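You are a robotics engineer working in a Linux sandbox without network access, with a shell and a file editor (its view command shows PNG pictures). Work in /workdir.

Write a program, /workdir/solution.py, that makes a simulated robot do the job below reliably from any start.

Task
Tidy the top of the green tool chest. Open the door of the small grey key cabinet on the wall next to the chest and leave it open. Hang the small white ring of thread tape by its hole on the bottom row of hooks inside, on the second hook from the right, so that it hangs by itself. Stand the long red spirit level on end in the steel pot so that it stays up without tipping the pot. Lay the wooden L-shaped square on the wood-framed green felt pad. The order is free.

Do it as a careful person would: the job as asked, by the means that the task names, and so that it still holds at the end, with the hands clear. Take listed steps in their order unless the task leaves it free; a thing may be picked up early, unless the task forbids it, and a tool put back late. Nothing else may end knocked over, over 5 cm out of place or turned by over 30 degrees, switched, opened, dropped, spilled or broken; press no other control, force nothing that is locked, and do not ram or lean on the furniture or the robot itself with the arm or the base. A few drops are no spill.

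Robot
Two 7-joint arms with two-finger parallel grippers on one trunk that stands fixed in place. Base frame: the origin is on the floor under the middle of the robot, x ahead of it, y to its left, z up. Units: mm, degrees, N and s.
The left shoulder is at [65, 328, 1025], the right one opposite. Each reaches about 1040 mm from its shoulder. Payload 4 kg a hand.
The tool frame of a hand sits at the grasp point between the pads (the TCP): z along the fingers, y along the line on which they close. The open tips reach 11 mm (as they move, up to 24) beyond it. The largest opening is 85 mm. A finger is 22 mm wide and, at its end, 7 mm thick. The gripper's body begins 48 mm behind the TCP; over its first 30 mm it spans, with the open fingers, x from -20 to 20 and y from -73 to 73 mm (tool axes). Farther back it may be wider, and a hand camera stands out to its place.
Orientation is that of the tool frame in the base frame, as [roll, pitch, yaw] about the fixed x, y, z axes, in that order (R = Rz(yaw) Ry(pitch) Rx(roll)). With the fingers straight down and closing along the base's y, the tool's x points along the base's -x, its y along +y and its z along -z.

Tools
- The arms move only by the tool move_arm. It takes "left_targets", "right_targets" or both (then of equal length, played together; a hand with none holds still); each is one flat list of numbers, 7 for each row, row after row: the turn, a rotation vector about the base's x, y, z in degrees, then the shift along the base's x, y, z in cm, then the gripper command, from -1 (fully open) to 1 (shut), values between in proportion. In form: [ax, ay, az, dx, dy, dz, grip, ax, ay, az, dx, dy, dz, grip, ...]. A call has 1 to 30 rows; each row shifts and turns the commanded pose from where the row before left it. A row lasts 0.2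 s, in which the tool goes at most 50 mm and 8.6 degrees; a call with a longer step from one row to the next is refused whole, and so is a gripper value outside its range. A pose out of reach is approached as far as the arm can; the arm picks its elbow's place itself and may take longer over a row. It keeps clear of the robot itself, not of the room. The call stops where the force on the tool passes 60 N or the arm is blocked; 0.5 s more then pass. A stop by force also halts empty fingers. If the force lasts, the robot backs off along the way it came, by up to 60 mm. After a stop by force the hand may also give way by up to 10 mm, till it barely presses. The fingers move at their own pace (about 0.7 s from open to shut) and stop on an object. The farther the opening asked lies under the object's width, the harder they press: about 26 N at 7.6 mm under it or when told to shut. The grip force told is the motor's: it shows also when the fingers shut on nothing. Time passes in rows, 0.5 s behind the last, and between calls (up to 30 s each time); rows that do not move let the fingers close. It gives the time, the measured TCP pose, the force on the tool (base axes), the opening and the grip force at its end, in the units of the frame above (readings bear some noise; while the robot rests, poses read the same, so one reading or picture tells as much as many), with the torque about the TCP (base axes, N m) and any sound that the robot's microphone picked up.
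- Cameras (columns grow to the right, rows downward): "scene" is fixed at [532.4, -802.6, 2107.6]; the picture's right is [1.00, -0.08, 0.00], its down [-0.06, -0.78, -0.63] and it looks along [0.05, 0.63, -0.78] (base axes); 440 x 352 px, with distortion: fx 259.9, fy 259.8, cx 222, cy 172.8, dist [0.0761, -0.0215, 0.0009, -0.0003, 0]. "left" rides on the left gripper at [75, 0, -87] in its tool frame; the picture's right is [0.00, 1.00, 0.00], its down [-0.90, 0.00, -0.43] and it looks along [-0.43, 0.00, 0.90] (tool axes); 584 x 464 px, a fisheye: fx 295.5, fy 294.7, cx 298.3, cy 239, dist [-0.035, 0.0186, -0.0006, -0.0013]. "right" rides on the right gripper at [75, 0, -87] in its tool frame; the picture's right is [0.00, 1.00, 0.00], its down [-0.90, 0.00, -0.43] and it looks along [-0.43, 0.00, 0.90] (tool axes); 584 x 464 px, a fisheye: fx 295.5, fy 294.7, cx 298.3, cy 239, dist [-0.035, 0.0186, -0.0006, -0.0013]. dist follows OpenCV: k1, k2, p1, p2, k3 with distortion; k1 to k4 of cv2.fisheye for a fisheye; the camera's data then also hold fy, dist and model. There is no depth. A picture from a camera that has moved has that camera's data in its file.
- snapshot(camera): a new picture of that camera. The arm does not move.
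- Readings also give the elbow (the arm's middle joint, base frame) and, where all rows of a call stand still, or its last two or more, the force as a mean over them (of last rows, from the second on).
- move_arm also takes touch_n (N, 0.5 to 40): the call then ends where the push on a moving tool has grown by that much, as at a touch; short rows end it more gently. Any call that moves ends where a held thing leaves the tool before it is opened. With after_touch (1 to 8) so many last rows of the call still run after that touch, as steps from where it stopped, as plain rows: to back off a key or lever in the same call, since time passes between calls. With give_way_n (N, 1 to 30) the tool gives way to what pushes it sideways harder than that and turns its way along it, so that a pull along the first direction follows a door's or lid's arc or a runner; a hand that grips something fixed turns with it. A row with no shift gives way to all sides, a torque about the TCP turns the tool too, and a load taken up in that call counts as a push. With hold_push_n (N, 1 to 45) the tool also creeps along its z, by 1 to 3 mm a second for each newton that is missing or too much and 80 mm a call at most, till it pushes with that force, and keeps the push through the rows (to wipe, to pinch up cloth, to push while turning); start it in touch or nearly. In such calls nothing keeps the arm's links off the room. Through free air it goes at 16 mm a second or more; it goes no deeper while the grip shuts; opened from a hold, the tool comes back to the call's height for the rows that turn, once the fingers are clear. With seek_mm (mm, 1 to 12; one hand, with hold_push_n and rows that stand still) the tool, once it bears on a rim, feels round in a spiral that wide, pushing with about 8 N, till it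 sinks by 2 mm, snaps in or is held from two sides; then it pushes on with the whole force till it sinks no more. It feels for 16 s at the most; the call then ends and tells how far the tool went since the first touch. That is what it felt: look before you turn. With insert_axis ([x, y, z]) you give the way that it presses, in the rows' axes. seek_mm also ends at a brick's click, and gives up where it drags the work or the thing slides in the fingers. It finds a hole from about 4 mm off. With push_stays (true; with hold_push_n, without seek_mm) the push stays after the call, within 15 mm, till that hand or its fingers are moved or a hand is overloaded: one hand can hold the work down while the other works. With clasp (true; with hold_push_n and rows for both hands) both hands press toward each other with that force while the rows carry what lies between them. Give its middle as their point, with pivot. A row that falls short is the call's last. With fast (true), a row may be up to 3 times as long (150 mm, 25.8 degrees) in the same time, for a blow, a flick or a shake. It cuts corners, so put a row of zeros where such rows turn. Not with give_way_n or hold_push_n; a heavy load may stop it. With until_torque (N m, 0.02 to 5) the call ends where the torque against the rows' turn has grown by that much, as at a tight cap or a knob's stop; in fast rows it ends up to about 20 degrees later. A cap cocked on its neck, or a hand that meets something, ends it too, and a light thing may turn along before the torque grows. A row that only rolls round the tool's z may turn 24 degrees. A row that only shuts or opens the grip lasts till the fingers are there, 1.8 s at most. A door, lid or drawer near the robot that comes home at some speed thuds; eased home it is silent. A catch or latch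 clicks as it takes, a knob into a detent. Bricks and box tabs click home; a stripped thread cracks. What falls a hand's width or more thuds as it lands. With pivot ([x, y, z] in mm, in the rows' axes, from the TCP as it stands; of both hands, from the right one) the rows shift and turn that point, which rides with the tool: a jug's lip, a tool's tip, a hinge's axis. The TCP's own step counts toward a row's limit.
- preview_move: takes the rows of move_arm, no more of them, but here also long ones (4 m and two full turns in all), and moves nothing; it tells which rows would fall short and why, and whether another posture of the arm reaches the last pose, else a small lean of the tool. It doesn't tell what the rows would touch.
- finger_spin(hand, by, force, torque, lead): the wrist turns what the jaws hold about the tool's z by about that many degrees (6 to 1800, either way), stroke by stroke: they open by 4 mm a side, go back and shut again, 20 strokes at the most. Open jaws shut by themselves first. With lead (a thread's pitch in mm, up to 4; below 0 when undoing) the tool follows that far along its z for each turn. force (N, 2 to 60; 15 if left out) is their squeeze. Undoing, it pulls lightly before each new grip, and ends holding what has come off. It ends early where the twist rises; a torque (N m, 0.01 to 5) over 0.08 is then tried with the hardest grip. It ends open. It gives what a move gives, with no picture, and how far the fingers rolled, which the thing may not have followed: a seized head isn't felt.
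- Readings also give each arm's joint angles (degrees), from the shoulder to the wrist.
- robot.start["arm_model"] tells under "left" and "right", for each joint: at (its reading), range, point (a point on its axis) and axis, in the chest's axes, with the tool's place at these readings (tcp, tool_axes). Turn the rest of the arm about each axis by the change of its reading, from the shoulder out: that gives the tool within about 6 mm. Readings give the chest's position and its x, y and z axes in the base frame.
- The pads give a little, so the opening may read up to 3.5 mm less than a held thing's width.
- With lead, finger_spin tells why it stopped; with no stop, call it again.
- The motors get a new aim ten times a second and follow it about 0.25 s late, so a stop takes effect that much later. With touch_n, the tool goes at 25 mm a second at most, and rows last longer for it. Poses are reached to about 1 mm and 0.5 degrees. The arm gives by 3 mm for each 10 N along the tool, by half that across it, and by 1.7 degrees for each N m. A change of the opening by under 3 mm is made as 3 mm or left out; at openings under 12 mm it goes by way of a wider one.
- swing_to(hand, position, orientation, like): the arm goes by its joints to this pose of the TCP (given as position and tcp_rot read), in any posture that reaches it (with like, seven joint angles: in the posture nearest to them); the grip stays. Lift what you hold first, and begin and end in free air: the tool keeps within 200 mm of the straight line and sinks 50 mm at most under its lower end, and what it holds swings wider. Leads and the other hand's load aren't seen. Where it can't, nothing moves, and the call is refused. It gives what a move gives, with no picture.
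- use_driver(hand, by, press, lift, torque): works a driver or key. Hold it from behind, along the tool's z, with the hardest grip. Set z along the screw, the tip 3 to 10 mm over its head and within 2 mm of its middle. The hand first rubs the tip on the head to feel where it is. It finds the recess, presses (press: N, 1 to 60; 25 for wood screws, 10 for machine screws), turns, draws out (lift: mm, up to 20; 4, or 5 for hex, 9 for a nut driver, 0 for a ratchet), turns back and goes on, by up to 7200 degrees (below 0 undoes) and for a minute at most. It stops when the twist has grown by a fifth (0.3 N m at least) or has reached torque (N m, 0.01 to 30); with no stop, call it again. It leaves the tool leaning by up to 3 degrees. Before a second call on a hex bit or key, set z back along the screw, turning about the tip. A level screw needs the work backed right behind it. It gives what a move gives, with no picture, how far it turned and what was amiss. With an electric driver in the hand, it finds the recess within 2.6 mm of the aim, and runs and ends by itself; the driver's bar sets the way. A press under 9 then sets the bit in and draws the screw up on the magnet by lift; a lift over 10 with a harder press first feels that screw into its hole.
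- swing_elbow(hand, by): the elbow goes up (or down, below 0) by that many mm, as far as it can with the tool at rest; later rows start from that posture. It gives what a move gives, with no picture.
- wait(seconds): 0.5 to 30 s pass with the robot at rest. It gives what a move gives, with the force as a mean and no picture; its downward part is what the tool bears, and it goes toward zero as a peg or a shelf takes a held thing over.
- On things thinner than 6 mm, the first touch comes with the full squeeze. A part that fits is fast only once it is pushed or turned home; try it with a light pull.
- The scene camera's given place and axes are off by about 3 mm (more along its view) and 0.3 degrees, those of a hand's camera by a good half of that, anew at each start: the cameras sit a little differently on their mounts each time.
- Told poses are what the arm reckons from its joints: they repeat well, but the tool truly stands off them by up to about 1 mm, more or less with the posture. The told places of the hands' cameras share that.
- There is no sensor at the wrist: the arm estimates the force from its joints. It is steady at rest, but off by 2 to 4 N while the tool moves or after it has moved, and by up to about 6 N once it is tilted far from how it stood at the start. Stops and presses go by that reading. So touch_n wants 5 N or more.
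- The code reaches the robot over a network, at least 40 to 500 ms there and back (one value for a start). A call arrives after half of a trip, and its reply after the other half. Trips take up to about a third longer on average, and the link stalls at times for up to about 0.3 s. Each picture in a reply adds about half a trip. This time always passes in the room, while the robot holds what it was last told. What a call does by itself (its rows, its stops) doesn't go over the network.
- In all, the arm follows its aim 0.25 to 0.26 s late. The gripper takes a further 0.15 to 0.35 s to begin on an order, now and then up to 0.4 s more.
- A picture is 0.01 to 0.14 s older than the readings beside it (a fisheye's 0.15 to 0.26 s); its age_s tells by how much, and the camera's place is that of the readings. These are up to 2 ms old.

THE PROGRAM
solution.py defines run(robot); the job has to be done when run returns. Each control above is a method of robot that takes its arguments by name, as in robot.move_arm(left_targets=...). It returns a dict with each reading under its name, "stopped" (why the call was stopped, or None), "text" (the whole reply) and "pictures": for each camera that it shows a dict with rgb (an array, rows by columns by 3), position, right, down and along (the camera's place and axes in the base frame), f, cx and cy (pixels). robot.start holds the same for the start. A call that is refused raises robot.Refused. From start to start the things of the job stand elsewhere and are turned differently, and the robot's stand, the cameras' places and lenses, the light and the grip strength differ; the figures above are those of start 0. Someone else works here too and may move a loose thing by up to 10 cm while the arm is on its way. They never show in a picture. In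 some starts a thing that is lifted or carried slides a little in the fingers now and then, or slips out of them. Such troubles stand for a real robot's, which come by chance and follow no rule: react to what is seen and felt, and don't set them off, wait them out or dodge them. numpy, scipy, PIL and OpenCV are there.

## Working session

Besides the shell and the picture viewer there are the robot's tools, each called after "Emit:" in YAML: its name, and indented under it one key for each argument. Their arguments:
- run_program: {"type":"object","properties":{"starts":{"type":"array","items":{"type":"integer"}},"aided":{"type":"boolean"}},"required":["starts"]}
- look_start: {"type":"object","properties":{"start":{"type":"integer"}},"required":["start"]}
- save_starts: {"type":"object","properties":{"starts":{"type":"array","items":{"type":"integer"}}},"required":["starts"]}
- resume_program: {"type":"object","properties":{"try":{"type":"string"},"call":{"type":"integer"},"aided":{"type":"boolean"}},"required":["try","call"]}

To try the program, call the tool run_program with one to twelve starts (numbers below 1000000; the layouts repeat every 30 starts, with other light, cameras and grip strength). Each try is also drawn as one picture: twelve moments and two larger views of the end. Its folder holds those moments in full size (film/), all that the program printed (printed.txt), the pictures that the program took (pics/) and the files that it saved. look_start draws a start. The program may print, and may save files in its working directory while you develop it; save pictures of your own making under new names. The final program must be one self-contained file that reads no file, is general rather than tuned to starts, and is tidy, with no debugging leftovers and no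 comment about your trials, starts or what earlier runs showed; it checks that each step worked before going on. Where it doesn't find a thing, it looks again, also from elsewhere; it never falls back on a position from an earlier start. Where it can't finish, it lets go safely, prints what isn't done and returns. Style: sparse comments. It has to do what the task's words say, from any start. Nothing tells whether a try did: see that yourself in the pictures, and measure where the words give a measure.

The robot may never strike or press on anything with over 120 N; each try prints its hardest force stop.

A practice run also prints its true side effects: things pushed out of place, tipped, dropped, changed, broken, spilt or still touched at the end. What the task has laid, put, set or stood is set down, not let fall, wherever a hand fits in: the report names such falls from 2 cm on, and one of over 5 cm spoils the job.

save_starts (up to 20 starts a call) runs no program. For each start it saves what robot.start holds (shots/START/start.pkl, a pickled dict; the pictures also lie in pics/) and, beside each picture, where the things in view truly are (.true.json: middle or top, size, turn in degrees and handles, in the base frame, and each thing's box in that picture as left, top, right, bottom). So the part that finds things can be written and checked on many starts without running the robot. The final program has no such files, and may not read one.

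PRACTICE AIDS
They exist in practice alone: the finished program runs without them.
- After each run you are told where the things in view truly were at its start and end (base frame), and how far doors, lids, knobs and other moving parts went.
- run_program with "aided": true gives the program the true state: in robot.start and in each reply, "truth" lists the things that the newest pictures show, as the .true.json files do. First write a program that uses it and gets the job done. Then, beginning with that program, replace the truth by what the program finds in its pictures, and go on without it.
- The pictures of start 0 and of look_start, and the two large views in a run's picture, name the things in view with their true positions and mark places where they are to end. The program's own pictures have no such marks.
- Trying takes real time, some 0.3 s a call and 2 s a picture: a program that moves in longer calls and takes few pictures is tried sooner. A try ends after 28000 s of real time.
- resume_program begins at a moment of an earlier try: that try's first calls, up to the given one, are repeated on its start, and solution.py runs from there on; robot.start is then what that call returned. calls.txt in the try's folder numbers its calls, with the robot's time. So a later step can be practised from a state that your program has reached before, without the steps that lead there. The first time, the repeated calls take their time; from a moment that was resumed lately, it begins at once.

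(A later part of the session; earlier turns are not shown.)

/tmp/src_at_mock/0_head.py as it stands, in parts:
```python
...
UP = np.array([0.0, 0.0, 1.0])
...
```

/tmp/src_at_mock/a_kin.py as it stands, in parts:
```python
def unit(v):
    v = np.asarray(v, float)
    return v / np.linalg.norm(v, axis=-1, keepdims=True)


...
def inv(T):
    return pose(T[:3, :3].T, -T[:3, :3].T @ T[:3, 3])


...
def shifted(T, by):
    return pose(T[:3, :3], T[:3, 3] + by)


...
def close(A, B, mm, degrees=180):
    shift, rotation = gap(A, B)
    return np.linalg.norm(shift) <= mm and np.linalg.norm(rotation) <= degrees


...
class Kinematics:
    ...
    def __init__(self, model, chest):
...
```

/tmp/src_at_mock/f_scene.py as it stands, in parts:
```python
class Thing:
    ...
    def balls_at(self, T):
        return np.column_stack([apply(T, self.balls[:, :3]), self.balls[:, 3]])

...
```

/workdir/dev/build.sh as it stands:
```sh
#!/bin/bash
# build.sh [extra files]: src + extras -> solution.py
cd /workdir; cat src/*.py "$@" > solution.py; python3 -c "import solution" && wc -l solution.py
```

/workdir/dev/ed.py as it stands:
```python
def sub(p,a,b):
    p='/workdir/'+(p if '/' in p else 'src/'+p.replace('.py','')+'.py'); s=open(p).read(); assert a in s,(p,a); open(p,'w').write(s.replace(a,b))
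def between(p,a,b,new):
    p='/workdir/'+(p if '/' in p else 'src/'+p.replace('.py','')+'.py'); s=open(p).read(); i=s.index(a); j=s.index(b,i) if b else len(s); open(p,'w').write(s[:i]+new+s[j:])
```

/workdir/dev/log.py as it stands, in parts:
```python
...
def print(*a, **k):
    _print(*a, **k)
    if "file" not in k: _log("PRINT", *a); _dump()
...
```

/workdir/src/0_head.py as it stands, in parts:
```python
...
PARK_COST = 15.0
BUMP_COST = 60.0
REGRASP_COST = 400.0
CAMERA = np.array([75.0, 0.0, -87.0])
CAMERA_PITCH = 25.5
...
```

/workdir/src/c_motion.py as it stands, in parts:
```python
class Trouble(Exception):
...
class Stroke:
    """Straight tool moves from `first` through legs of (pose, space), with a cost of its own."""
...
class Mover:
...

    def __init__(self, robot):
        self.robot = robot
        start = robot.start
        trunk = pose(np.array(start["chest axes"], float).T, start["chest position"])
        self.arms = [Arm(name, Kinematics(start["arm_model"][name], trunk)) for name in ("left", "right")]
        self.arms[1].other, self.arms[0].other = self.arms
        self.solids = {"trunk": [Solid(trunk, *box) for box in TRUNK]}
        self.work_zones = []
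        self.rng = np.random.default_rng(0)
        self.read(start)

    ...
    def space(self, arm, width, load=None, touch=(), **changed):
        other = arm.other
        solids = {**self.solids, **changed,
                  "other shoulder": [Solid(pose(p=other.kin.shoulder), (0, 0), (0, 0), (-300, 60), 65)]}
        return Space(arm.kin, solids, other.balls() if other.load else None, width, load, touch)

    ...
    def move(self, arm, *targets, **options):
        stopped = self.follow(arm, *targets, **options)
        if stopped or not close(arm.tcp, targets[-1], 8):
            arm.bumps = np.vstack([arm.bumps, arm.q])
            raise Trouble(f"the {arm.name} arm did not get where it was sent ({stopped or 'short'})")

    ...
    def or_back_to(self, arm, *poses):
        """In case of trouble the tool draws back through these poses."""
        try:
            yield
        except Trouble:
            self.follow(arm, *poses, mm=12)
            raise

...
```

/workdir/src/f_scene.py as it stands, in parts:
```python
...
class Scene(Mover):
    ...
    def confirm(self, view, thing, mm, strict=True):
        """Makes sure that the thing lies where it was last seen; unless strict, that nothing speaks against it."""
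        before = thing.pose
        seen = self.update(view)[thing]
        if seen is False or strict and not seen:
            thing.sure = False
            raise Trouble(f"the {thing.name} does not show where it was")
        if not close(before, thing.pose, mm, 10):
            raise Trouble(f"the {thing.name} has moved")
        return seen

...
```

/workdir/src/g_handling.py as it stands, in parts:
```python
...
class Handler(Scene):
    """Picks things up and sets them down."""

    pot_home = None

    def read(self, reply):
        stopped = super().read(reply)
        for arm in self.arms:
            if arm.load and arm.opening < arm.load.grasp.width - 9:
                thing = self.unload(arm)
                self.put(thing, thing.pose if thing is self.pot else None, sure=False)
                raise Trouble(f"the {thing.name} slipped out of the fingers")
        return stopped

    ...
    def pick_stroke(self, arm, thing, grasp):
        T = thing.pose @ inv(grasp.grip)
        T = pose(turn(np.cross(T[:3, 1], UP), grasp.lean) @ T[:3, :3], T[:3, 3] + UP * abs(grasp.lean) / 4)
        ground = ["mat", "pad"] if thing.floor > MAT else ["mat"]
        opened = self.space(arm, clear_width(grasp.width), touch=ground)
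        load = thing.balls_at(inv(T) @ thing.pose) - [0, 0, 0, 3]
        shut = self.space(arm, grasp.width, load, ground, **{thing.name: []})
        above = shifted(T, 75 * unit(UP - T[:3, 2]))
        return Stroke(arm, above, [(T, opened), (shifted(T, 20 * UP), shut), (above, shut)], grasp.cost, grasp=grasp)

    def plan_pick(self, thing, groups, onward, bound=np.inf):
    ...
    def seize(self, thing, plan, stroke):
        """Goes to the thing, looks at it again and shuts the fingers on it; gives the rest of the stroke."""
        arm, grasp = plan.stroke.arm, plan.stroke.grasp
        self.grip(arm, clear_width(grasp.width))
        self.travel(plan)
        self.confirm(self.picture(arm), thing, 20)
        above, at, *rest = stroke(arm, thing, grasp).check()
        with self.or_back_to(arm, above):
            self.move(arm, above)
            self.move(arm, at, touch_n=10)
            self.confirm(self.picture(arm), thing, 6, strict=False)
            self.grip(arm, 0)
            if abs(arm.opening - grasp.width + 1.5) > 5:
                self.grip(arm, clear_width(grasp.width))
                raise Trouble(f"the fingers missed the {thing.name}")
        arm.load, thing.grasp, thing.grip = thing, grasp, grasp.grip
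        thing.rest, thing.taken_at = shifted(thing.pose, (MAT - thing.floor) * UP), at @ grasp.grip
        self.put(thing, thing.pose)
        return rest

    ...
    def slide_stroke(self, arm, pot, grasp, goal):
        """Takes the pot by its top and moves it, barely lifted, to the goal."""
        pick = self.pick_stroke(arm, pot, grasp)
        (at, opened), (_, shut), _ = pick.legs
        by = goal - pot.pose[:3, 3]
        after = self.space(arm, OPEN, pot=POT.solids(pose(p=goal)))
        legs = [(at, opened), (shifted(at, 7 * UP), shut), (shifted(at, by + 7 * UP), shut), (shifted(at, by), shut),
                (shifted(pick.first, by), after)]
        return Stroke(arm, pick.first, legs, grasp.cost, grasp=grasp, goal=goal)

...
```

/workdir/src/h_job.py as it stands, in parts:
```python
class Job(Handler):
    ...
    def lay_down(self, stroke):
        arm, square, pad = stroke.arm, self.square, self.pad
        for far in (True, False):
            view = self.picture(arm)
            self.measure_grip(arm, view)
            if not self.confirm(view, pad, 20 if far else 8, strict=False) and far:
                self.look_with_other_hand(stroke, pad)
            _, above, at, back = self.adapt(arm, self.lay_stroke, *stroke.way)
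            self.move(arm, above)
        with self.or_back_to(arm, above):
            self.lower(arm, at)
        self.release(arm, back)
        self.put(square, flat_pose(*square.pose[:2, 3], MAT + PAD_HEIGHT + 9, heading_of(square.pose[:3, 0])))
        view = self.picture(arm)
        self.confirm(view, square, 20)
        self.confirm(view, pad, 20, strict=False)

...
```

```bash
cd /workdir && export OMP_NUM_THREADS=1 OPENBLAS_NUM_THREADS=1 && grep -n "def close" -A4 src/a_kin.py; grep -n "def between" -A8 src/a_kin.py; python3 - <<'E'
exec(open('dev/ed.py').read())
sub('g_handling','''        load = thing.balls_at(inv(T) @ thing.pose) - [0, 0, 0, 3]
        shut = self.space(arm, grasp.width, load, ground, **{thing.name: []})
        above = shifted(T, 75 * unit(UP - T[:3, 2]))
        return Stroke(arm, above, [(T, opened), (shifted(T, 20 * UP), shut), (above, shut)], grasp.cost, grasp=grasp)
''','''        shut, loaded = (self.space(arm, grasp.width, load, ground, **{thing.name: []})
                        for load in (None, thing.balls_at(inv(T) @ thing.pose) - [0, 0, 0, 3]))
        above = shifted(T, 75 * unit(UP - T[:3, 2]))
        return Stroke(arm, above, [(T, opened), (T, shut), (shifted(T, 20 * UP), loaded), (above, loaded)],
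                      grasp.cost + MISS_COST * sum(close(T, miss, 30, 40) for miss in self.misses), grasp=grasp)
''')
sub('g_handling','''        with self.or_back_to(arm, above):
            self.move(arm, above)
            self.move(arm, at, touch_n=10)''','''        self.misses.append(at)
        with self.or_back_to(arm, above):
            self.move(arm, above)
            self.move(arm, at, touch_n=10)''')
sub('g_handling','''        arm.load, thing.grasp, thing.grip = thing, grasp, grasp.grip
''','''        self.misses.pop()
        arm.load, thing.grasp, thing.grip = thing, grasp, grasp.grip
''')
sub('g_handling','''    pot_home = None

''','''    def __init__(self, robot):
        super().__init__(robot)
        self.pot_home = None
        self.misses = []

''')
sub('g_handling','''        (at, opened), (_, shut), _ = pick.legs''','''        (at, opened), *_, (_, loaded) = pick.legs''')
sub('g_handling','''        legs = [(at, opened), (shifted(at, 7 * UP), shut), (shifted(at, by + 7 * UP), shut), (shifted(at, by), shut),
                (shifted(pick.first, by), after)]
        return Stroke(arm, pick.first, legs, grasp.cost, grasp=grasp, goal=goal)''','''        legs = [(at, opened), *((shifted(at, way), loaded) for way in (7 * UP, by + 7 * UP, by)),
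                (shifted(pick.first, by), after)]
        return Stroke(arm, pick.first, legs, pick.cost, grasp=grasp, goal=goal)''')
sub('0_head','BUMP_COST = 60.0\n','BUMP_COST = 60.0\nMISS_COST = 25.0\n')
sub('c_motion','''        if stopped or not close(arm.tcp, targets[-1], 8):
            arm.bumps = np.vstack([arm.bumps, arm.q])
            raise Trouble(f"the {arm.name} arm did not get where it was sent ({stopped or 'short'})")''','''        if not close(arm.tcp, targets[-1], 2 if stopped else 8):
            arm.bumps = np.vstack([arm.bumps, arm.q])
            raise Trouble(f"the {arm.name} arm {'met something' if stopped else 'fell short'}")''')
E
dev/build.sh dev/log.py; (python3 dev/mock.py 27 14 > /tmp/a.txt &  python3 dev/mock.py 3 19 > /tmp/b.txt; wait); cut -c1-330 /tmp/a.txt /tmp/b.txt
```

```text
51:def close(A, B, mm, degrees=180):
52-    shift, rotation = gap(A, B)
53-    return np.linalg.norm(shift) <= mm and np.linalg.norm(rotation) <= degrees
54-
55-
56:def between(A, B, mm, degrees):
57-    d, r = gap(A, B)
58-    n = max(1, int(np.ceil(max(np.linalg.norm(d) / mm, np.linalg.norm(r) / degrees))))
59-    return [pose(Rotation.from_rotvec(r * k / n, degrees=True).as_matrix() @ A[:3, :3], A[:3, 3] + d * k / n)
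60-            for k in range(1, n + 1)]
61-
62-
63-def spin(axis, angles):
64-    K = np.cross(np.eye(3), axis)
1942 solution.py
27 The job is done.
     look:r25 look:r12 pull:r31 look:r11 tape[t28 l0] seiz:r18 carr:r30 square[t35 l0] seiz:r44 carr:r23 hy60 level[t14 l0] seiz:r11 carr:r36 stan:l36 tw1111 | calls 72 sim 153 cpu 49
14 The job is done.
     Pl look:r30 look:r14 Pr pull:l75 look:l14 POT38 seiz:l49 tape[t42 l0] seiz:l11 carr:l32 square[t55 l0] Pl seiz:r50 carr:r22 hy53 level[t14 l0] seiz:r16 carr:r16 stan:l31 tw1111 | calls 83 sim 174 cpu 72
3 The job is done.
     Pl look:r30 look:r12 pull:r64 look:r15 POT38 seiz:r43 tape[t42 l0] seiz:r22 carr:r32 square[t55 l0] seiz:r39 carr:r55 hy53 level[t14 l0] seiz:r13 carr:r13 stan:l37 tw1111 | calls 80 sim 166 cpu 52
19 The job is done.
     look:l22 look:l11 pull:l29 look:l17 tape[t35 l0] seiz:l11 carr:l31 square[t55 l0] seiz:l22 carr:l20 hy60 level[t0 l-18] seiz:l69 carr:l44 stan:r37 tw1111 | calls 70 sim 147 cpu 43
```

```bash
cd /workdir && export OMP_NUM_THREADS=1 OPENBLAS_NUM_THREADS=1 && python3 - <<'E'
exec(open('dev/ed.py').read())
sub('f_scene','if not close(before, thing.pose, mm, 10):','if not close(before, thing.pose, mm, max(mm, 10)):')
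E
dev/build.sh dev/log.py; cat dev/common.py | head -12; (nohup python3 dev/mock.py $(seq 0 14) > /tmp/a.txt 2>&1 &) ; (nohup python3 dev/mock.py $(seq 15 29) > /tmp/b.txt 2>&1 &); sleep 5; cat src/a_kin.py src/b_view.py
```

```text
1942 solution.py
import sys,pickle,json,os,glob,time
for _f in sorted(glob.glob('/workdir/src/*.py')): exec(compile(open(_f).read(),_f,'exec'))
np.set_printoptions(precision=1,suppress=True,linewidth=170)
def start(s): return pickle.load(open(f'/workdir/shots/{s%30}/start.pkl','rb'))
def truth(s):
    T={}
    for c in ['scene','left','right']:
        for t in json.load(open(f'/workdir/shots/{s%30}/pics/000_{c}.true.json'))['things']: T.setdefault(t['name'],t)
    return T
def true_room(s):
    k=truth(s)['key cabinet door']; p=np.array(k['pivot']); d=np.array(k['centre'])-p
    yaw=round((np.degrees(np.arctan2(d[1],d[0]))+87)/45)*45


def unit(v):
    v = np.asarray(v, float)
    return v / np.linalg.norm(v, axis=-1, keepdims=True)


def turn(axis, degrees):
    return Rotation.from_rotvec(unit(axis) * np.radians(degrees)).as_matrix()


def pose(R=np.eye(3), p=(0, 0, 0)):
    T = np.eye(4)
    T[:3, :3], T[:3, 3] = R, p
    return T


def flat_pose(x, y, z, yaw):
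    return pose(turn(UP, yaw), (x, y, z))


def inv(T):
    return pose(T[:3, :3].T, -T[:3, :3].T @ T[:3, 3])


def apply(T, points):
    return np.asarray(points, float) @ T[:3, :3].T + T[:3, 3]


def shifted(T, by):
    return pose(T[:3, :3], T[:3, 3] + by)


def tool_axes(z, x):
    z = unit(z)
    x = unit(x - np.dot(x, z) * z)
    return np.column_stack([x, np.cross(z, x), z])


def roll_pitch_yaw(R):
    yaw = np.degrees(np.arctan2(R[1, 0], R[0, 0]))
    R = turn(UP, -yaw) @ R
    return np.r_[np.degrees(np.arctan2([-R[1, 2], -R[2, 0]], [R[1, 1], R[0, 0]])), yaw]


def gap(A, B):
    """Shift (mm) and rotation vector (degrees) that lead from pose A to pose B."""
    return B[:3, 3] - A[:3, 3], Rotation.from_matrix(B[:3, :3] @ A[:3, :3].T).as_rotvec(degrees=True)


def close(A, B, mm, degrees=180):
    shift, rotation = gap(A, B)
    return np.linalg.norm(shift) <= mm and np.linalg.norm(rotation) <= degrees


def between(A, B, mm, degrees):
    d, r = gap(A, B)
    n = max(1, int(np.ceil(max(np.linalg.norm(d) / mm, np.linalg.norm(r) / degrees))))
    return [pose(Rotation.from_rotvec(r * k / n, degrees=True).as_matrix() @ A[:3, :3], A[:3, 3] + d * k / n)
            for k in range(1, n + 1)]


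def spin(axis, angles):
    K = np.cross(np.eye(3), axis)
    a = np.radians(angles)[:, None, None]
    return np.eye(3) + np.sin(a) * K + (1 - np.cos(a)) * (K @ K)


def zyz(R, sign):
    b = sign * np.arccos(np.clip(R[:, 2, 2], -1, 1))
    a = np.arctan2(sign * R[:, 1, 2], sign * R[:, 0, 2])
    c = np.arctan2(sign * R[:, 2, 1], -sign * R[:, 2, 0])
    return np.degrees(np.column_stack([a, b, c]))


class Kinematics:
    """One arm as a chain of screw axes, taken back to its upright zero posture."""

    def __init__(self, model, chest):
        T = np.eye(4)
        points, axes = [], []
        for p, a, q in zip(apply(chest, model["point"]), unit(model["axis"]) @ chest[:3, :3].T, model["at"]):
            points.append(apply(T, p))
            axes.append(T[:3, :3] @ a)
            R = turn(a, -q)
            T = T @ pose(R, p - R @ p)
        self.points, self.axes = np.array(points), np.array(axes)
        tool = Rotation.from_matrix(np.array(model["tool_axes"]).T).as_matrix()
        self.tool = T @ chest @ pose(tool, model["tcp"])
        self.low, self.high = np.array(model["range"]).T
        self.signs = np.sign(self.axes.sum(1))
        self.shoulder = np.r_[self.points[0, :2], self.points[1, 2]]
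        self.upper = self.points[3, 2] - self.points[1, 2]
        self.fore = self.points[5, 2] - self.points[3, 2]
        self.hand = self.tool[2, 3] - self.points[5, 2]

    def chain(self, q):
        """Joint points, joint axes, tool axes and TCP for a batch of postures."""
        q = np.atleast_2d(q)
        R = np.tile(np.eye(3), (len(q), 1, 1))
        p = np.tile(self.points[0], (len(q), 1))
        P, A = [], []
        for i, link in enumerate(np.diff(np.vstack([self.points, self.tool[:3, 3]]), axis=0)):
            P.append(p)
            A.append(R @ self.axes[i])
            R = R @ spin(self.axes[i], q[:, i])
            p = p + R @ link
        return np.stack(P, 1), np.stack(A, 1), R @ self.tool[:3, :3], p

    def forward(self, q):
        _, _, R, p = self.chain(q)
        return pose(R[0], p[0])

    def margin(self, q):
        return np.minimum(q - self.low, self.high - q).min(-1)

    def reaches(self, T):
        return np.linalg.norm(T[:3, 3] - self.hand * T[:3, 2] - self.shoulder) < self.upper + self.fore - 3

    def track(self, q, T, rounds=4):
        """The postures next to q that reach T (one pose or one each), and how far they miss it."""
        q = np.array(np.atleast_2d(q), float)
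        for k in range(rounds + 1):
            P, A, R, p = self.chain(q)
            D = T[..., :3, :3] @ R.transpose(0, 2, 1)
            r = np.column_stack([D[:, 2, 1] - D[:, 1, 2], D[:, 0, 2] - D[:, 2, 0], D[:, 1, 0] - D[:, 0, 1]]) / 2
            e = np.hstack([(T[..., :3, 3] - p) / 300, r])
            if k < rounds:
                J = np.concatenate([np.cross(A, p[:, None] - P) / 300, A], 2)
                step = J @ np.linalg.solve(J.transpose(0, 2, 1) @ J + 2e-4 * np.eye(6), e[:, :, None])
                q += np.clip(np.degrees(step[:, :, 0]), -15, 15)
        return q, np.linalg.norm(e, axis=1) * 300

    def postures(self, T, count=36):
        """Postures that reach T, all round the elbow's circle and on every branch."""
        wrist = T[:3, 3] - self.hand * T[:3, 2] - self.shoulder
        d = np.linalg.norm(wrist)
        bend = (d * d - self.upper ** 2 - self.fore ** 2) / (2 * self.upper * self.fore)
        if abs(bend) >= 1:
            return np.zeros((0, 7))
        w = wrist / d
        u = unit(UP - w[2] * w)
        swivel = np.linspace(-np.pi, np.pi, count, endpoint=False)[:, None]
        out = np.cos(swivel) * u + np.sin(swivel) * np.cross(w, u)
        c = (self.upper ** 2 + d * d - self.fore ** 2) / (2 * self.upper * d)
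        s = np.sqrt(1 - c * c)
        z, x = c * w + s * out, s * w - c * out
        upper = np.stack([x, np.cross(z, x), z], 2)
        elbow = np.degrees(np.arccos(bend))
        rest = (upper @ turn([0, 1, 0], elbow)).transpose(0, 2, 1) @ T[:3, :3] @ self.tool[:3, :3].T
        q = np.vstack([np.column_stack([zyz(upper, a), np.full(count, elbow), zyz(rest, b)])
                       for a in (1, -1) for b in (1, -1)]) * self.signs
        q = q[self.margin(q) > 0]
        if len(q):
            q, miss = self.track(q, T)
            q = q[(miss < 0.5) & (self.margin(q) > 0)]
        return q


def ramp(values, low, high):
    return np.clip((values - low) / (high - low), 0, 1)


class View:
    """A picture with its camera, and the parts of the robot that stood in its way."""

    def __init__(self, picture, blockers=()):
        self.blockers = list(blockers)
        axes = Rotation.from_matrix(np.column_stack([picture["right"], picture["down"], picture["along"]]))
        self.pose = pose(axes.as_matrix(), picture["position"])
        self.eye = self.pose[:3, 3]
        self.focal = np.array([picture["f"], picture.get("fy", picture["f"])])
        self.centre = np.array([picture["cx"], picture["cy"]])
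        self.dist = np.array(picture.get("dist", np.zeros(5)), float)
        self.fisheye = picture.get("model") == "fisheye"
        rgb = cv2.GaussianBlur(np.asarray(picture["rgb"], np.float32), None, 0.7)
        lit = rgb[rgb.min(2) > 20]
        self.rgb = rgb / np.median(lit / lit.mean(1, keepdims=True), 0)
        r, g, b = np.moveaxis(self.rgb, 2, 0)
        self.channels = {"light": (g + b) / 2, "red": r - g, "green": 2 * (g - r), "warm": r - b + (g + b) / 4,
                         "slate": 3 * cv2.GaussianBlur(g + b - 2 * r, None, 0.8) - g / 2}

    def project(self, points):
        x, y, z = np.moveaxis((np.asarray(points, float) - self.eye) @ self.pose[:3, :3], -1, 0)
        d = self.dist
        if self.fisheye:
            r = np.hypot(x, y) + 1e-9
            t = np.arctan2(r, z)
            t2 = t * t
            s = t * (1 + t2 * (d[0] + t2 * (d[1] + t2 * (d[2] + t2 * d[3])))) / r
            return np.stack([x * s, y * s], -1) * self.focal + self.centre
        x, y = x / np.maximum(z, 1), y / np.maximum(z, 1)
        r2 = x * x + y * y
        s = 1 + r2 * (d[0] + r2 * (d[1] + r2 * d[4]))
        u = x * s + 2 * d[2] * x * y + d[3] * (r2 + 2 * x * x)
        v = y * s + d[2] * (r2 + 2 * y * y) + 2 * d[3] * x * y
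        return np.stack([u, v], -1) * self.focal + self.centre

    def sees(self, points, solids=()):
        uv = self.project(points)
        seen = unit(points - self.eye) @ self.pose[:3, 2] > (0.54 if self.fisheye else 0.62)
        seen &= (uv > 3).all(-1) & (uv < np.array(self.rgb.shape[1::-1]) - 4).all(-1)
        for solid in self.blockers + list(solids):
            seen[seen] = ~solid.blocks(self.eye, points[seen], 1.5)
        return seen


def sample(image, uv):
    return ndimage.map_coordinates(image, [uv[..., 1], uv[..., 0]], order=1, mode="nearest")
```

```bash
cd /workdir && cat src/d_shapes.py src/e_sight.py
```

```text
# How an edge looks: a step down to the outside, a step either way, a bright line, a line of either shade.
STEP, SEAM, RIDGE, WIRE = range(4)


def circle(radius, count, centre=(0, 0)):
    a = np.linspace(0, 2 * np.pi, count, endpoint=False)
    return np.column_stack([np.cos(a), np.sin(a)]) * radius + centre


def rectangle(x, y):
    return np.array([(x[0], y[0]), (x[1], y[0]), (x[1], y[1]), (x[0], y[1])], float)


def edge(p, q, face, other_face, out, kind, spacing):
    """Samples of a straight edge: place, direction, the normals of its two faces, its outward side, its kind."""
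    p, q = np.array(p, float), np.array(q, float)
    n = max(1, round(np.linalg.norm(q - p) / spacing))
    return [np.array([p + (q - p) * (k + 0.5) / n, unit(q - p), face, other_face, out, (kind, 0, 0)]) for k in range(n)]


def sides(outline):
    outline = np.array(outline, float)
    ahead = np.roll(outline, -1, 0)
    normals = np.cross(np.pad(unit(ahead - outline), ((0, 0), (0, 1))), UP)
    return zip(outline, ahead, normals, np.roll(normals, 1, 0))


def prism(outline, low, high, spacing=6, kind=STEP):
    rows = []
    for p, q, side, before in sides(outline):
        rows += edge((*p, high), (*q, high), UP, side, side + UP, kind, spacing)
        rows += edge((*p, low), (*q, low), -UP, side, side - UP, kind, spacing)
        rows += edge((*p, low), (*p, high), before, side, before + side, kind, spacing)
    return rows


def mark(outline, z, up=1, spacing=6, kind=STEP):
    """The outline of a darker patch on a face."""
    return [row for p, q, side, _ in sides(outline)
            for row in edge((*p, z), (*q, z), up * UP, 0 * UP, -side, kind, spacing)]


class Shape:
    """The edges of a body as they show in one colour channel, and the boxes that fill it."""

    def __init__(self, edges, boxes, channel="light", contrast=12):
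        self.edges, self.boxes, self.channel, self.contrast = np.array(edges), boxes, channel, contrast

    def solids(self, T):
        return [Solid(T, *box) for box in self.boxes]

    def showing(self, T, view, solids):
        """Places, directions, outward sides and kinds of the edges that stand out in the view."""
        points, vectors = apply(T, self.edges[:, 0]), self.edges[:, 1:5] @ T[:3, :3].T
        facing = (vectors[:, 1:3] * unit(view.eye - points)[:, None]).sum(2) > 0.02
        keep = facing[:, 0] != facing[:, 1]
        keep[keep] = view.sees(points[keep], solids)
        for solid in self.solids(T):
            keep[keep] = ~solid.blocks(view.eye, points[keep], -0.8)
        return points[keep], vectors[keep, 0], vectors[keep, 3], self.edges[keep, 5, 0].astype(int)


def rail_edges(z):
    """A rail at this height with its row of wire hooks."""
    front = np.array([-1.0, 0, 0])
    rows = [row for side in (1, -1)
            for row in edge((68.5, -20, z + 10 * side), (68.5, -278, z + 10 * side), front, 0 * front, side * UP, SEAM, 8)]
    for y in HOOKS:
        wire = [(x, y, z + dz) for x, dz in HOOK_WIRE]
        for p, q in zip(wire, wire[1:]):
            rows += edge(p, q, front, 0 * front, (0, 1, 0), WIRE, 1.5)
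    return rows


def finger_edges(side):
    """The light strip along an open finger, and the far edges of its pad."""
    x, y = np.eye(3)[:2] * [[1], [side]]
    inner, outer, pad = side * 43.9, side * 49.05, side * 42.5
    lines = [((11, inner, -25), (11, inner, 10), -y, STEP, 1.5), ((11, outer, -25), (11, outer, 3), y, STEP, 1.5),
             ((11, inner + side, -26.5), (11, outer - side, -26.5), -UP, STEP, 0.6),
             ((8, pad, 11), (-8, pad, 11), UP, SEAM, 1.5), ((-10.9, pad, 8), (-10.9, pad, -23), -x, SEAM, 1.5)]
    return [row for p, q, out, kind, spacing in lines for row in edge(p, q, x, 0 * x, out, kind, spacing)]


FINGERS = Shape(finger_edges(1) + finger_edges(-1), [], contrast=6)
TAPE = Shape(prism(circle(25.9, 40), -8, 8, 4) + mark(circle(12.25, 36), 8) + mark(circle(12.25, 36), -8, -1),
             [((0, 0), (0, 0), (-8, 8), 27)])
SQUARE = Shape(prism([(-59.7, -59.7), (59.7, -59.7), (59.7, -30.3), (-30.3, -30.3), (-30.3, 59.7), (-59.7, 59.7)],
                     -8.8, 8.8, 4), [((-60, 60), (-60, -30), (-9, 9)), ((-60, -30), (-60, 60), (-9, 9))], "warm")
PAD = Shape(prism(rectangle((-90, 90), (-65, 65)), -9, 9, 8) + mark(rectangle((-81.5, 81.5), (-56.5, 56.5)), 9, 1, 8),
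            [((-90, 90), (-65, 65), (-9, 7))])
POT = Shape(mark(circle(33.85, 60), 65, kind=RIDGE), [((0, 0), (0, 0), (-65, 65), 35)], contrast=6)
# The level's x runs along it, its y toward the notch of its middle vial, its z through its thickness.
LEVEL = Shape(prism([(-216.1, -25.7), (216.1, -25.7), (216.1, 25.7), (23.5, 25.7), (23.5, 1), (-23.5, 1), (-23.5, 25.7),
                     (-216.1, 25.7)], -10.9, 10.9, 5),
              [((-225, -25), (-26, 26), (-11, 11)), ((25, 225), (-26, 26), (-11, 11)), ((-25, 25), (-26, 2), (-11, 11))],
              "red", 10)
# The chest's origin is the middle of its mat; its y points out of its drawer side.
CHEST = Shape([row for row in prism(rectangle((-341, 341), (-229, 229)), -150, 10, 15) if row[0, 2] > -150]
              + prism(rectangle((-334, 334), (-222, 222))[::-1], 0, 10, 15),
              [((-341, 341), (-229, 229), (-900, 0)), ((-341, 341), (-229, -222), (0, 10)), ((-341, 341), (222, 229), (0, 10)),
               ((-341, -334), (-229, 229), (0, 10)), ((334, 341), (-229, 229), (0, 10))], "green", 8)
# The key cabinet's origin is the middle of its hinge; its x points into the wall, its y to the left.
RAILS = (-83, 27, 138)
HOOKS = -44.4 - 52.3 * np.arange(5)
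HOOK_WIRE = [(64, -2), (64, -11), (61.5, -17), (56, -19.5), (49.5, -18), (43.5, -12)]
TARGET_HOOK = 3
KNOB = np.array([-25, -252.5, -36])
KNOB_BOX = ((-34, 0), (-272, -233), (-55, -17))
LOCK_BOX = ((-14, 0), (-265, -240), (68, 96))
LEAF_BOX = ((0, 16), (-296.5, -1), (-176, 179.3))
CASE_BOX = ((19, 80), (-299, 1), (-178, 181))
CASE_WALLS = [((19, 80), (-12, 1), (-180, 180)), ((19, 80), (-299, -286), (-180, 180)),
              ((19, 80), (-299, 1), (-180, -167)), ((19, 80), (-299, 1), (167, 180))]
LEAF = Shape(prism(rectangle(*LEAF_BOX[:2]), *LEAF_BOX[2], 8, SEAM), [LEAF_BOX], contrast=5)
SHUT_CABINET = Shape([row for box in (LEAF_BOX, CASE_BOX) for row in prism(rectangle(*box[:2]), *box[2], 8) if row[0, 0] < 79],
                     [LEAF_BOX, CASE_BOX], "slate", 5)
HOOK_RAILS = Shape([row for z in RAILS for row in rail_edges(z)], CASE_WALLS, contrast=5)
# What stands round the chest, in its frame: three walls, the floor with its bins, lockers, the first aid cabinet.
SURROUNDINGS = [((471, 900), (-700, 2500), (-960, 2000)), ((-3000, 900), (-700, -241), (-960, 2000)),
                ((-3000, 900), (1340, 1800), (-960, 2000)), ((-3000, 900), (-700, 2500), (-1400, -320)),
                ((-2500, -497), (-300, 250), (-960, 850)), ((327, 471), (697, 1064), (278, 762)),
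                ((286, 340), (718, 775), (420, 630))]
CHEST_HANDLES = [((-341, 341), (0, 262), (-900, -15)), ((-402, 0), (-200, 200), (-200, -15))]
CABINET_FROM_CHEST = (391, 559, 520)


class Fit(namedtuple("Fit", "pose share count")):
    """A pose, the share of the edge samples in view that were found at it, and their number."""

    @property
    def merit(self):
        return self.share * self.count


def find_edges(shape, T, view, solids, span):
    """For each edge sample in view: its place, its normal in the picture, and how far off along that it shows."""
    points, along, out, kinds = shape.showing(T, view, solids)
    if not len(points):
        return points, np.zeros((0, 2)), np.zeros(0), np.zeros(0, bool)
    uv = view.project(points)
    along = unit(view.project(points + 0.2 * along) - uv + 1e-9)
    normals = along[:, ::-1] * [1, -1]
    normals *= np.where(((view.project(points + 0.2 * out) - uv) * normals).sum(1) < 0, -1, 1)[:, None]
    scale = view.focal[0] / np.linalg.norm(points - view.eye, axis=1)
    reach = np.maximum(span * scale, 2.5)
    offsets = np.arange(-np.ceil(reach.max()), np.ceil(reach.max()) + 0.1, 0.5)
    lines = uv[:, None] + offsets[:, None] * normals[:, None]

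    def profile(shift):
        at = lines + (np.reshape(shift, (-1, 1)) * normals)[:, None]
        return sum(sample(view.channels[shape.channel], at + s * along[:, None]) for s in (-1.2, 1.2)) / 2

    wide = np.where(kinds < RIDGE, 1.3, np.maximum(2.2, 2.5 * scale))
    inner, outer = profile(-wide), profile(wide)
    step, ridge = inner - outer, profile(0) - (inner + outer) / 2
    response = np.choose(kinds[:, None], [step, np.abs(step), ridge - np.abs(step) / 3, np.abs(ridge)])
    peaks = (response == ndimage.maximum_filter1d(response, 3)) & (np.abs(offsets) < reach[:, None])
    best = np.argmax(peaks * response * np.exp(-(offsets / reach[:, None]) ** 2), 1).clip(1, len(offsets) - 2)
    a, b, c = (response[np.arange(len(best)), best + k] for k in (-1, 0, 1))
    found = offsets[best] + np.clip(0.25 * (c - a) / np.maximum(2 * b - a - c, 1e-6), -0.5, 0.5)
    return points, normals, found, (b > shape.contrast) & (b >= np.maximum(a, c))


def fit(shape, T, views, freedom, solids=(), axes=np.eye(3), spans=(12, 8, 5, 3, 2)):
    """Lays the shape's edges on those in the pictures.

    `freedom` tells how far it may plausibly shift along and turn about the axes.
    """
    first, freedom, change = T, np.array(freedom, float), np.zeros(6)
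    share = count = 0
    for span in spans:
        slopes, errors, clear, slack = [], [], [], []
        for view in views:
            points, normals, found, strong = find_edges(shape, T, view, solids, span)
            moves = [np.broadcast_to(a, points.shape) for a in axes.T]
            moves += [np.cross(a, points - T[:3, 3]) * np.pi / 180 for a in axes.T]
            shifts = view.project(points + 0.1 * np.array(moves)) - view.project(points)
            slopes.append(10 * (shifts * normals).sum(2).T * freedom)
            errors.append(found)
            clear.append(strong)
            slack.append(0.6 + 0.3 * span * view.focal[0] / np.linalg.norm(points - view.eye, axis=1))
        slopes, errors, clear, slack = (np.concatenate(v) for v in (slopes, errors, clear, slack))
        if clear.sum() < 8:
            return Fit(first, 0.0, 0)
        step = np.zeros(6)
        for widen in (4, 2, 1, 1):
            weights = clear / (1 + ((errors - slopes @ step) / (widen * slack)) ** 2) ** 2 / 4
            step = np.linalg.solve(slopes.T * weights @ slopes + np.eye(6), slopes.T * weights @ errors - change)
        change += step
        shift, rotation = (change * freedom).reshape(2, 3) @ axes.T
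        T = pose(Rotation.from_rotvec(rotation, degrees=True).as_matrix() @ first[:3, :3], first[:3, 3] + shift)
        count = int((clear & (np.abs(errors - slopes @ step) < 1.3 * slack)).sum())
        share = count / len(errors)
    return Fit(T, share, count)


def grid_points(frame, x, y, z, cell):
    gx, gy = np.meshgrid(np.arange(*x, cell), np.arange(*y, cell))
    return apply(frame, np.stack([gx, gy, np.full(gx.shape, z)], -1))


def plan_view(views, points, solids, likeness):
    """How much each point of a plane looks like something, with colours told relative to the darker ground."""
    total, count = np.zeros(points.shape[:2]), np.zeros(points.shape[:2])
    for view in views:
        seen = view.sees(points, solids)
        if seen.sum() > 50:
            uv = view.project(points)
            rgb = np.array([sample(view.rgb[..., k], uv) for k in range(3)])
            total += seen * likeness(*rgb / (np.percentile(rgb[1, seen], 35) + 1))
            count += seen
    return total / np.maximum(count, 1)


def best_matches(image, stamp, yaws, cell, keep):
    """The best (x, y, yaw) for a stamp of weighted points, in mm from the image's corner."""
    size = int(np.linalg.norm(stamp[:, :2], axis=1).max() / cell) + 3
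    scores = []
    for yaw in yaws:
        kernel = np.zeros((2 * size + 1, 2 * size + 1), np.float32)
        u, v = np.round(stamp[:, :2] @ turn(UP, yaw)[:2, :2].T / cell + size).astype(int).T
        np.add.at(kernel, (v, u), stamp[:, 2])
        scores.append(cv2.filter2D(image.astype(np.float32), -1, cv2.GaussianBlur(kernel, None, 0.7),
                                   borderType=cv2.BORDER_CONSTANT))
    best, which = np.max(scores, 0), np.argmax(scores, 0)
    v, u = np.nonzero(best == ndimage.maximum_filter(best, 9))
    order = np.argsort(-best[v, u])[:keep]
    return [(u[k] * cell, v[k] * cell, yaws[which[v[k], u[k]]]) for k in order]


def top_stamp(shape, R, reach):
    """A stamp for the edges of the face that is uppermost when the shape is turned by R, and that face's height."""
    points, _, a, b, out = np.moveaxis(shape.edges[:, :5] @ R.T, 1, 0)
    height = points[:, 2].max()
    top = (points[:, 2] > height - 0.1) & (np.maximum(a[:, 2], b[:, 2]) > 0.9)
    points, out, line = points[top, :2], reach * unit(out[top, :2]), shape.edges[top, 5, 0] >= RIDGE
    stamp = np.vstack([np.column_stack([points - out, np.where(line, -0.5, 1)]), np.column_stack([points, line]),
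                       np.column_stack([points + out, np.where(line, -0.5, -1)])])
    return stamp / [1, 1, top.sum()], height


def bright(r, g, b):
    return ramp(g, 1.5, 3.2)


def white(r, g, b):
    return bright(r, g, b) * ramp((r - b) / (r + b + 0.1), 0.11, 0.06)


def wood(r, g, b):
    return bright(r, g, b) * ramp((r - b) / (r + b + 0.3), 0.03, 0.07) * (1 - red(r, g, b))


def red(r, g, b):
    return ramp((r - g) / (r + g + 0.3), 0.17, 0.3)


def steel_line(r, g, b):
    return ramp(ndimage.white_tophat(b, 4) / (b + 0.3), 0.08, 0.25)


def green_or_lit(r, g, b):
    return ramp((g - r) / (r + g + 0.25), 0.03, 0.15) + 0.2 * ramp(g, 0.45, 1.0)


def hand_solids(tcp, width):
    """The parts of a gripper that its own camera sees."""
    tip, half = finger_reach(width), width / 2
    boxes = [((-12, 12), (half - 0.5, half + 9), (tip - 40, tip + 1)),
             ((-15, 15), (half - 2, half + 30), (tip - 62, tip - 35))]
    for ends, x, r in ((((half + 6, tip - 46), (14, -80)), 20, 10), (((half + 26, tip - 50), (62, -72 - half / 2)), 13, 8)):
        boxes += [((-x, x), (y - r, y + r), (z - r, z + r)) for y, z in np.linspace(*ends, 6)]
    return [Solid(tcp, x, sorted(side * np.array(y)), z) for x, y, z in boxes for side in (1, -1)] \
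        + [Solid(tcp, (-36, 36), (-45, 45), (-140, -72)), Solid(tcp, (-20, 20), (-22, 22), (-80, -54))]


def ball_solids(balls):
    return [Solid(pose(p=ball[:3]), (0, 0), (0, 0), (-0.8 * ball[3], 0.8 * ball[3]), 0.85 * ball[3]) for ball in balls]


def find_chest(views):
    """The pose of the chest's top, by its green rim round a dark mat, and whether it is beyond doubt."""
    corner = pose(p=(-300, -1500, MAT))
    image = plan_view(views, grid_points(corner, (0, 1900), (0, 3000), 6, 10), (), green_or_lit)
    rim = np.array([row[0] for row in mark(rectangle((-338, 338), (-226, 226)), 1, 1, 10)])
    inside = grid_points(np.eye(4), (-310, 311), (-200, 201), -1, 20).reshape(-1, 3)
    stamp = np.vstack([rim / [1, 1, len(rim)], inside / [1, 1, len(inside) / 2]])
    found = []
    for x, y, yaw in best_matches(image, stamp, np.arange(0, 180, 3), 10, 6):
        T = corner @ flat_pose(x, y, 0, yaw)
        if T[:2, 1] @ T[:2, 3] > 0:
            T = T @ flat_pose(0, 0, 0, 180)
        fits = [fit(CHEST, T, [view], (30, 30, 0, 0, 0, 5), spans=(25, 15, 10, 6, 4)) for view in views]
        found.append((sum(f.merit for f in fits), max(fits, key=lambda f: f.merit).pose))
    merit, best = max(found, key=lambda f: f[0])
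    rival = max([m for m, T in found if not close(T, best, 60, 10)], default=0)
    return best, merit > max(110, 1.5 * rival)


def find_on_chest(thing, chest, views, solids, pad):
    """The best fit of a thing that lies anywhere on the chest's mat or on the pad, given as solids."""
    best = Fit(None, 0.0, 0)
    for R, floor in product(thing.rests, (0, PAD_HEIGHT)[:1 + len(pad)]):
        stamp, height = top_stamp(thing.shape, R, 4)
        points = grid_points(chest, (-380, 380), (-270, 270), floor + 2 * height, 2.5)
        image = plan_view(views, points, solids, thing.likeness)
        for x, y, yaw in best_matches(image, stamp, thing.yaws, 2.5, 5):
            foot = apply(chest, (x - 380, y - 270, 5))
            if any(solid.distance(foot) < 0 for solid in pad) == (floor > 0):
                T = chest @ flat_pose(x - 380, y - 270, floor + height, yaw) @ pose(R)
                found = fit(thing.shape, T, views, (20, 20, 0, 0, 0, 10 * (len(thing.yaws) > 1)), solids)
                edges = apply(found.pose, thing.shape.edges[:, 0])
                if found.merit > best.merit and all(solid.distance(edges).min() > -5 for solid in solids):
                    best = found
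    return best


def find_clutter(chest, views, solids):
    """Low boxes round whatever else lies on the mat."""
    points = grid_points(chest, (-320, 320), (-208, 208), 15, 4)
    image = plan_view(views, points, solids, bright)
    for solid in solids:
        image[solid.distance(points) < 16] = 0
    mask = cv2.morphologyEx((image > 0.5).astype(np.uint8), cv2.MORPH_OPEN, np.ones((3, 3), np.uint8))
    boxes = []
    for contour in cv2.findContours(mask, cv2.RETR_EXTERNAL, cv2.CHAIN_APPROX_SIMPLE)[0]:
        (x, y), (w, h), yaw = cv2.minAreaRect(contour)
        if cv2.contourArea(contour) > 25:
            boxes.append(Solid(chest @ flat_pose(4 * x - 320, 4 * y - 208, 0, yaw),
                               (-2 * w - 4, 2 * w + 4), (-2 * h - 4, 2 * h + 4), (0, 32)))
    return boxes
```

```bash
cd /workdir && cat src/*.py > /tmp/final.py && awk 'length>120{print FILENAME": "FNR": "length}' src/*.py | wc -l; awk 'length>120{print FILENAME":"FNR": "$0}' src/*.py; python3 - <<'E'
import ast,collections
src=open('/tmp/final.py').read(); t=ast.parse(src)
uses=collections.Counter()
for n in ast.walk(t):
    if isinstance(n,ast.Name) and isinstance(n.ctx,ast.Load): uses[n.id]+=1
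    if isinstance(n,ast.Attribute) and isinstance(n.ctx,ast.Load): uses[n.attr]+=1
defs=set()
for n in ast.walk(t):
    if isinstance(n,(ast.FunctionDef,ast.ClassDef)): defs.add(n.name)
    if isinstance(n,ast.Name) and isinstance(n.ctx,ast.Store): defs.add(n.id)
    if isinstance(n,ast.Attribute) and isinstance(n.ctx,ast.Store): defs.add(n.attr)
    if isinstance(n,ast.alias): defs.add(n.asname or n.name)
print('unused',[d for d in defs if not uses[d] and not d.startswith('__')])
for f in ast.walk(t):
    if isinstance(f,ast.FunctionDef):
        loads={n.id for n in ast.walk(f) if isinstance(n,ast.Name) and isinstance(n.ctx,ast.Load)}
        st={n.id for n in ast.walk(f) if isinstance(n,ast.Name) and isinstance(n.ctx,ast.Store)}|{a.arg for a in f.args.args}
        u=st-loads-{'_','self'}
        if u: print(f.name,u)
E
```

```text
17
src/c_motion.py:104:             [s for name, group in solids.items() if name not in spared for s in group] for spared in ([], touch, ["trunk"]))
src/c_motion.py:116:         least = np.minimum(spare(centres, radii, self.solids, self.other), spare(raised[:, 3:6], radii[3:6], self.outside))
src/c_motion.py:267:                 options = via + ((a + b) / 2 - via) * self.rng.uniform(0, 1, (10, 7)) ** self.rng.uniform(0.3, 3, (10, 1))
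src/d_shapes.py:69:             for row in edge((68.5, -20, z + 10 * side), (68.5, -278, z + 10 * side), front, 0 * front, side * UP, SEAM, 8)]
src/d_shapes.py:98:               [((-225, -25), (-26, 26), (-11, 11)), ((25, 225), (-26, 26), (-11, 11)), ((-25, 25), (-26, 2), (-11, 11))],
src/d_shapes.py:103:               [((-341, 341), (-229, 229), (-900, 0)), ((-341, 341), (-229, -222), (0, 10)), ((-341, 341), (222, 229), (0, 10)),
src/d_shapes.py:118: SHUT_CABINET = Shape([row for box in (LEAF_BOX, CASE_BOX) for row in prism(rectangle(*box[:2]), *box[2], 8) if row[0, 0] < 79],
src/e_sight.py:147:     for ends, x, r in ((((half + 6, tip - 46), (14, -80)), 20, 10), (((half + 26, tip - 50), (62, -72 - half / 2)), 13, 8)):
src/f_scene.py:38:     return [Thing("level", LEVEL, red, np.arange(0, 180, 2), 45, bar, 6, 1, [turn([1, 0, 0], a) for a in (90, 0, 180, 270)]),
src/f_scene.py:142:         for x, y, reach in ((0, 0, 500), (200, 60, 380), (-190, 60, 380), (170, -90, 330), (-170, -90, 330), (0, 110, 330)):
src/f_scene.py:165:             self.set_chest(fit(CHEST, self.chest, views, (15, 15, 0, 0, 0, 2), self.hiding(), spans=(25, 15, 8, 5, 3)).pose)
src/f_scene.py:183:             found = max((fit(thing.shape, thing.pose @ pose(turn([0, 1, 0], lean)), [view], (12, 12, 2, 5, 5, 5), others,
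src/h_job.py:17:             arc = [self.leaf_pose(angle) @ pose(turn(UP, slant) @ tool_axes([1, 0, 0], [0, side, 0]), KNOB) @ pose(p=-9 * UP)
src/h_job.py:196:         for plan in sorted(filter(None, (best_strokes([s], weight=weight) for s in strokes)), key=lambda plan: plan.cost):
src/h_job.py:203:         """Brings the level's foot over the pot's mouth, both as the watcher sees them; gives the pot's place so seen."""
src/h_job.py:215:             if np.linalg.norm(apply(level.pose, foot) - apply(above @ level.grip, foot)) < 2 and close(arm.tcp, above, 8, 1):
src/h_job.py:221:         """Goes down inside the pot, which narrows. Where the level catches above the bottom, it is lifted and turned."""
unused ['_']
bright {'b', 'r'}
red {'b'}
steel_line {'g', 'r'}
green_or_lit {'b'}
shorten {'k'}
```

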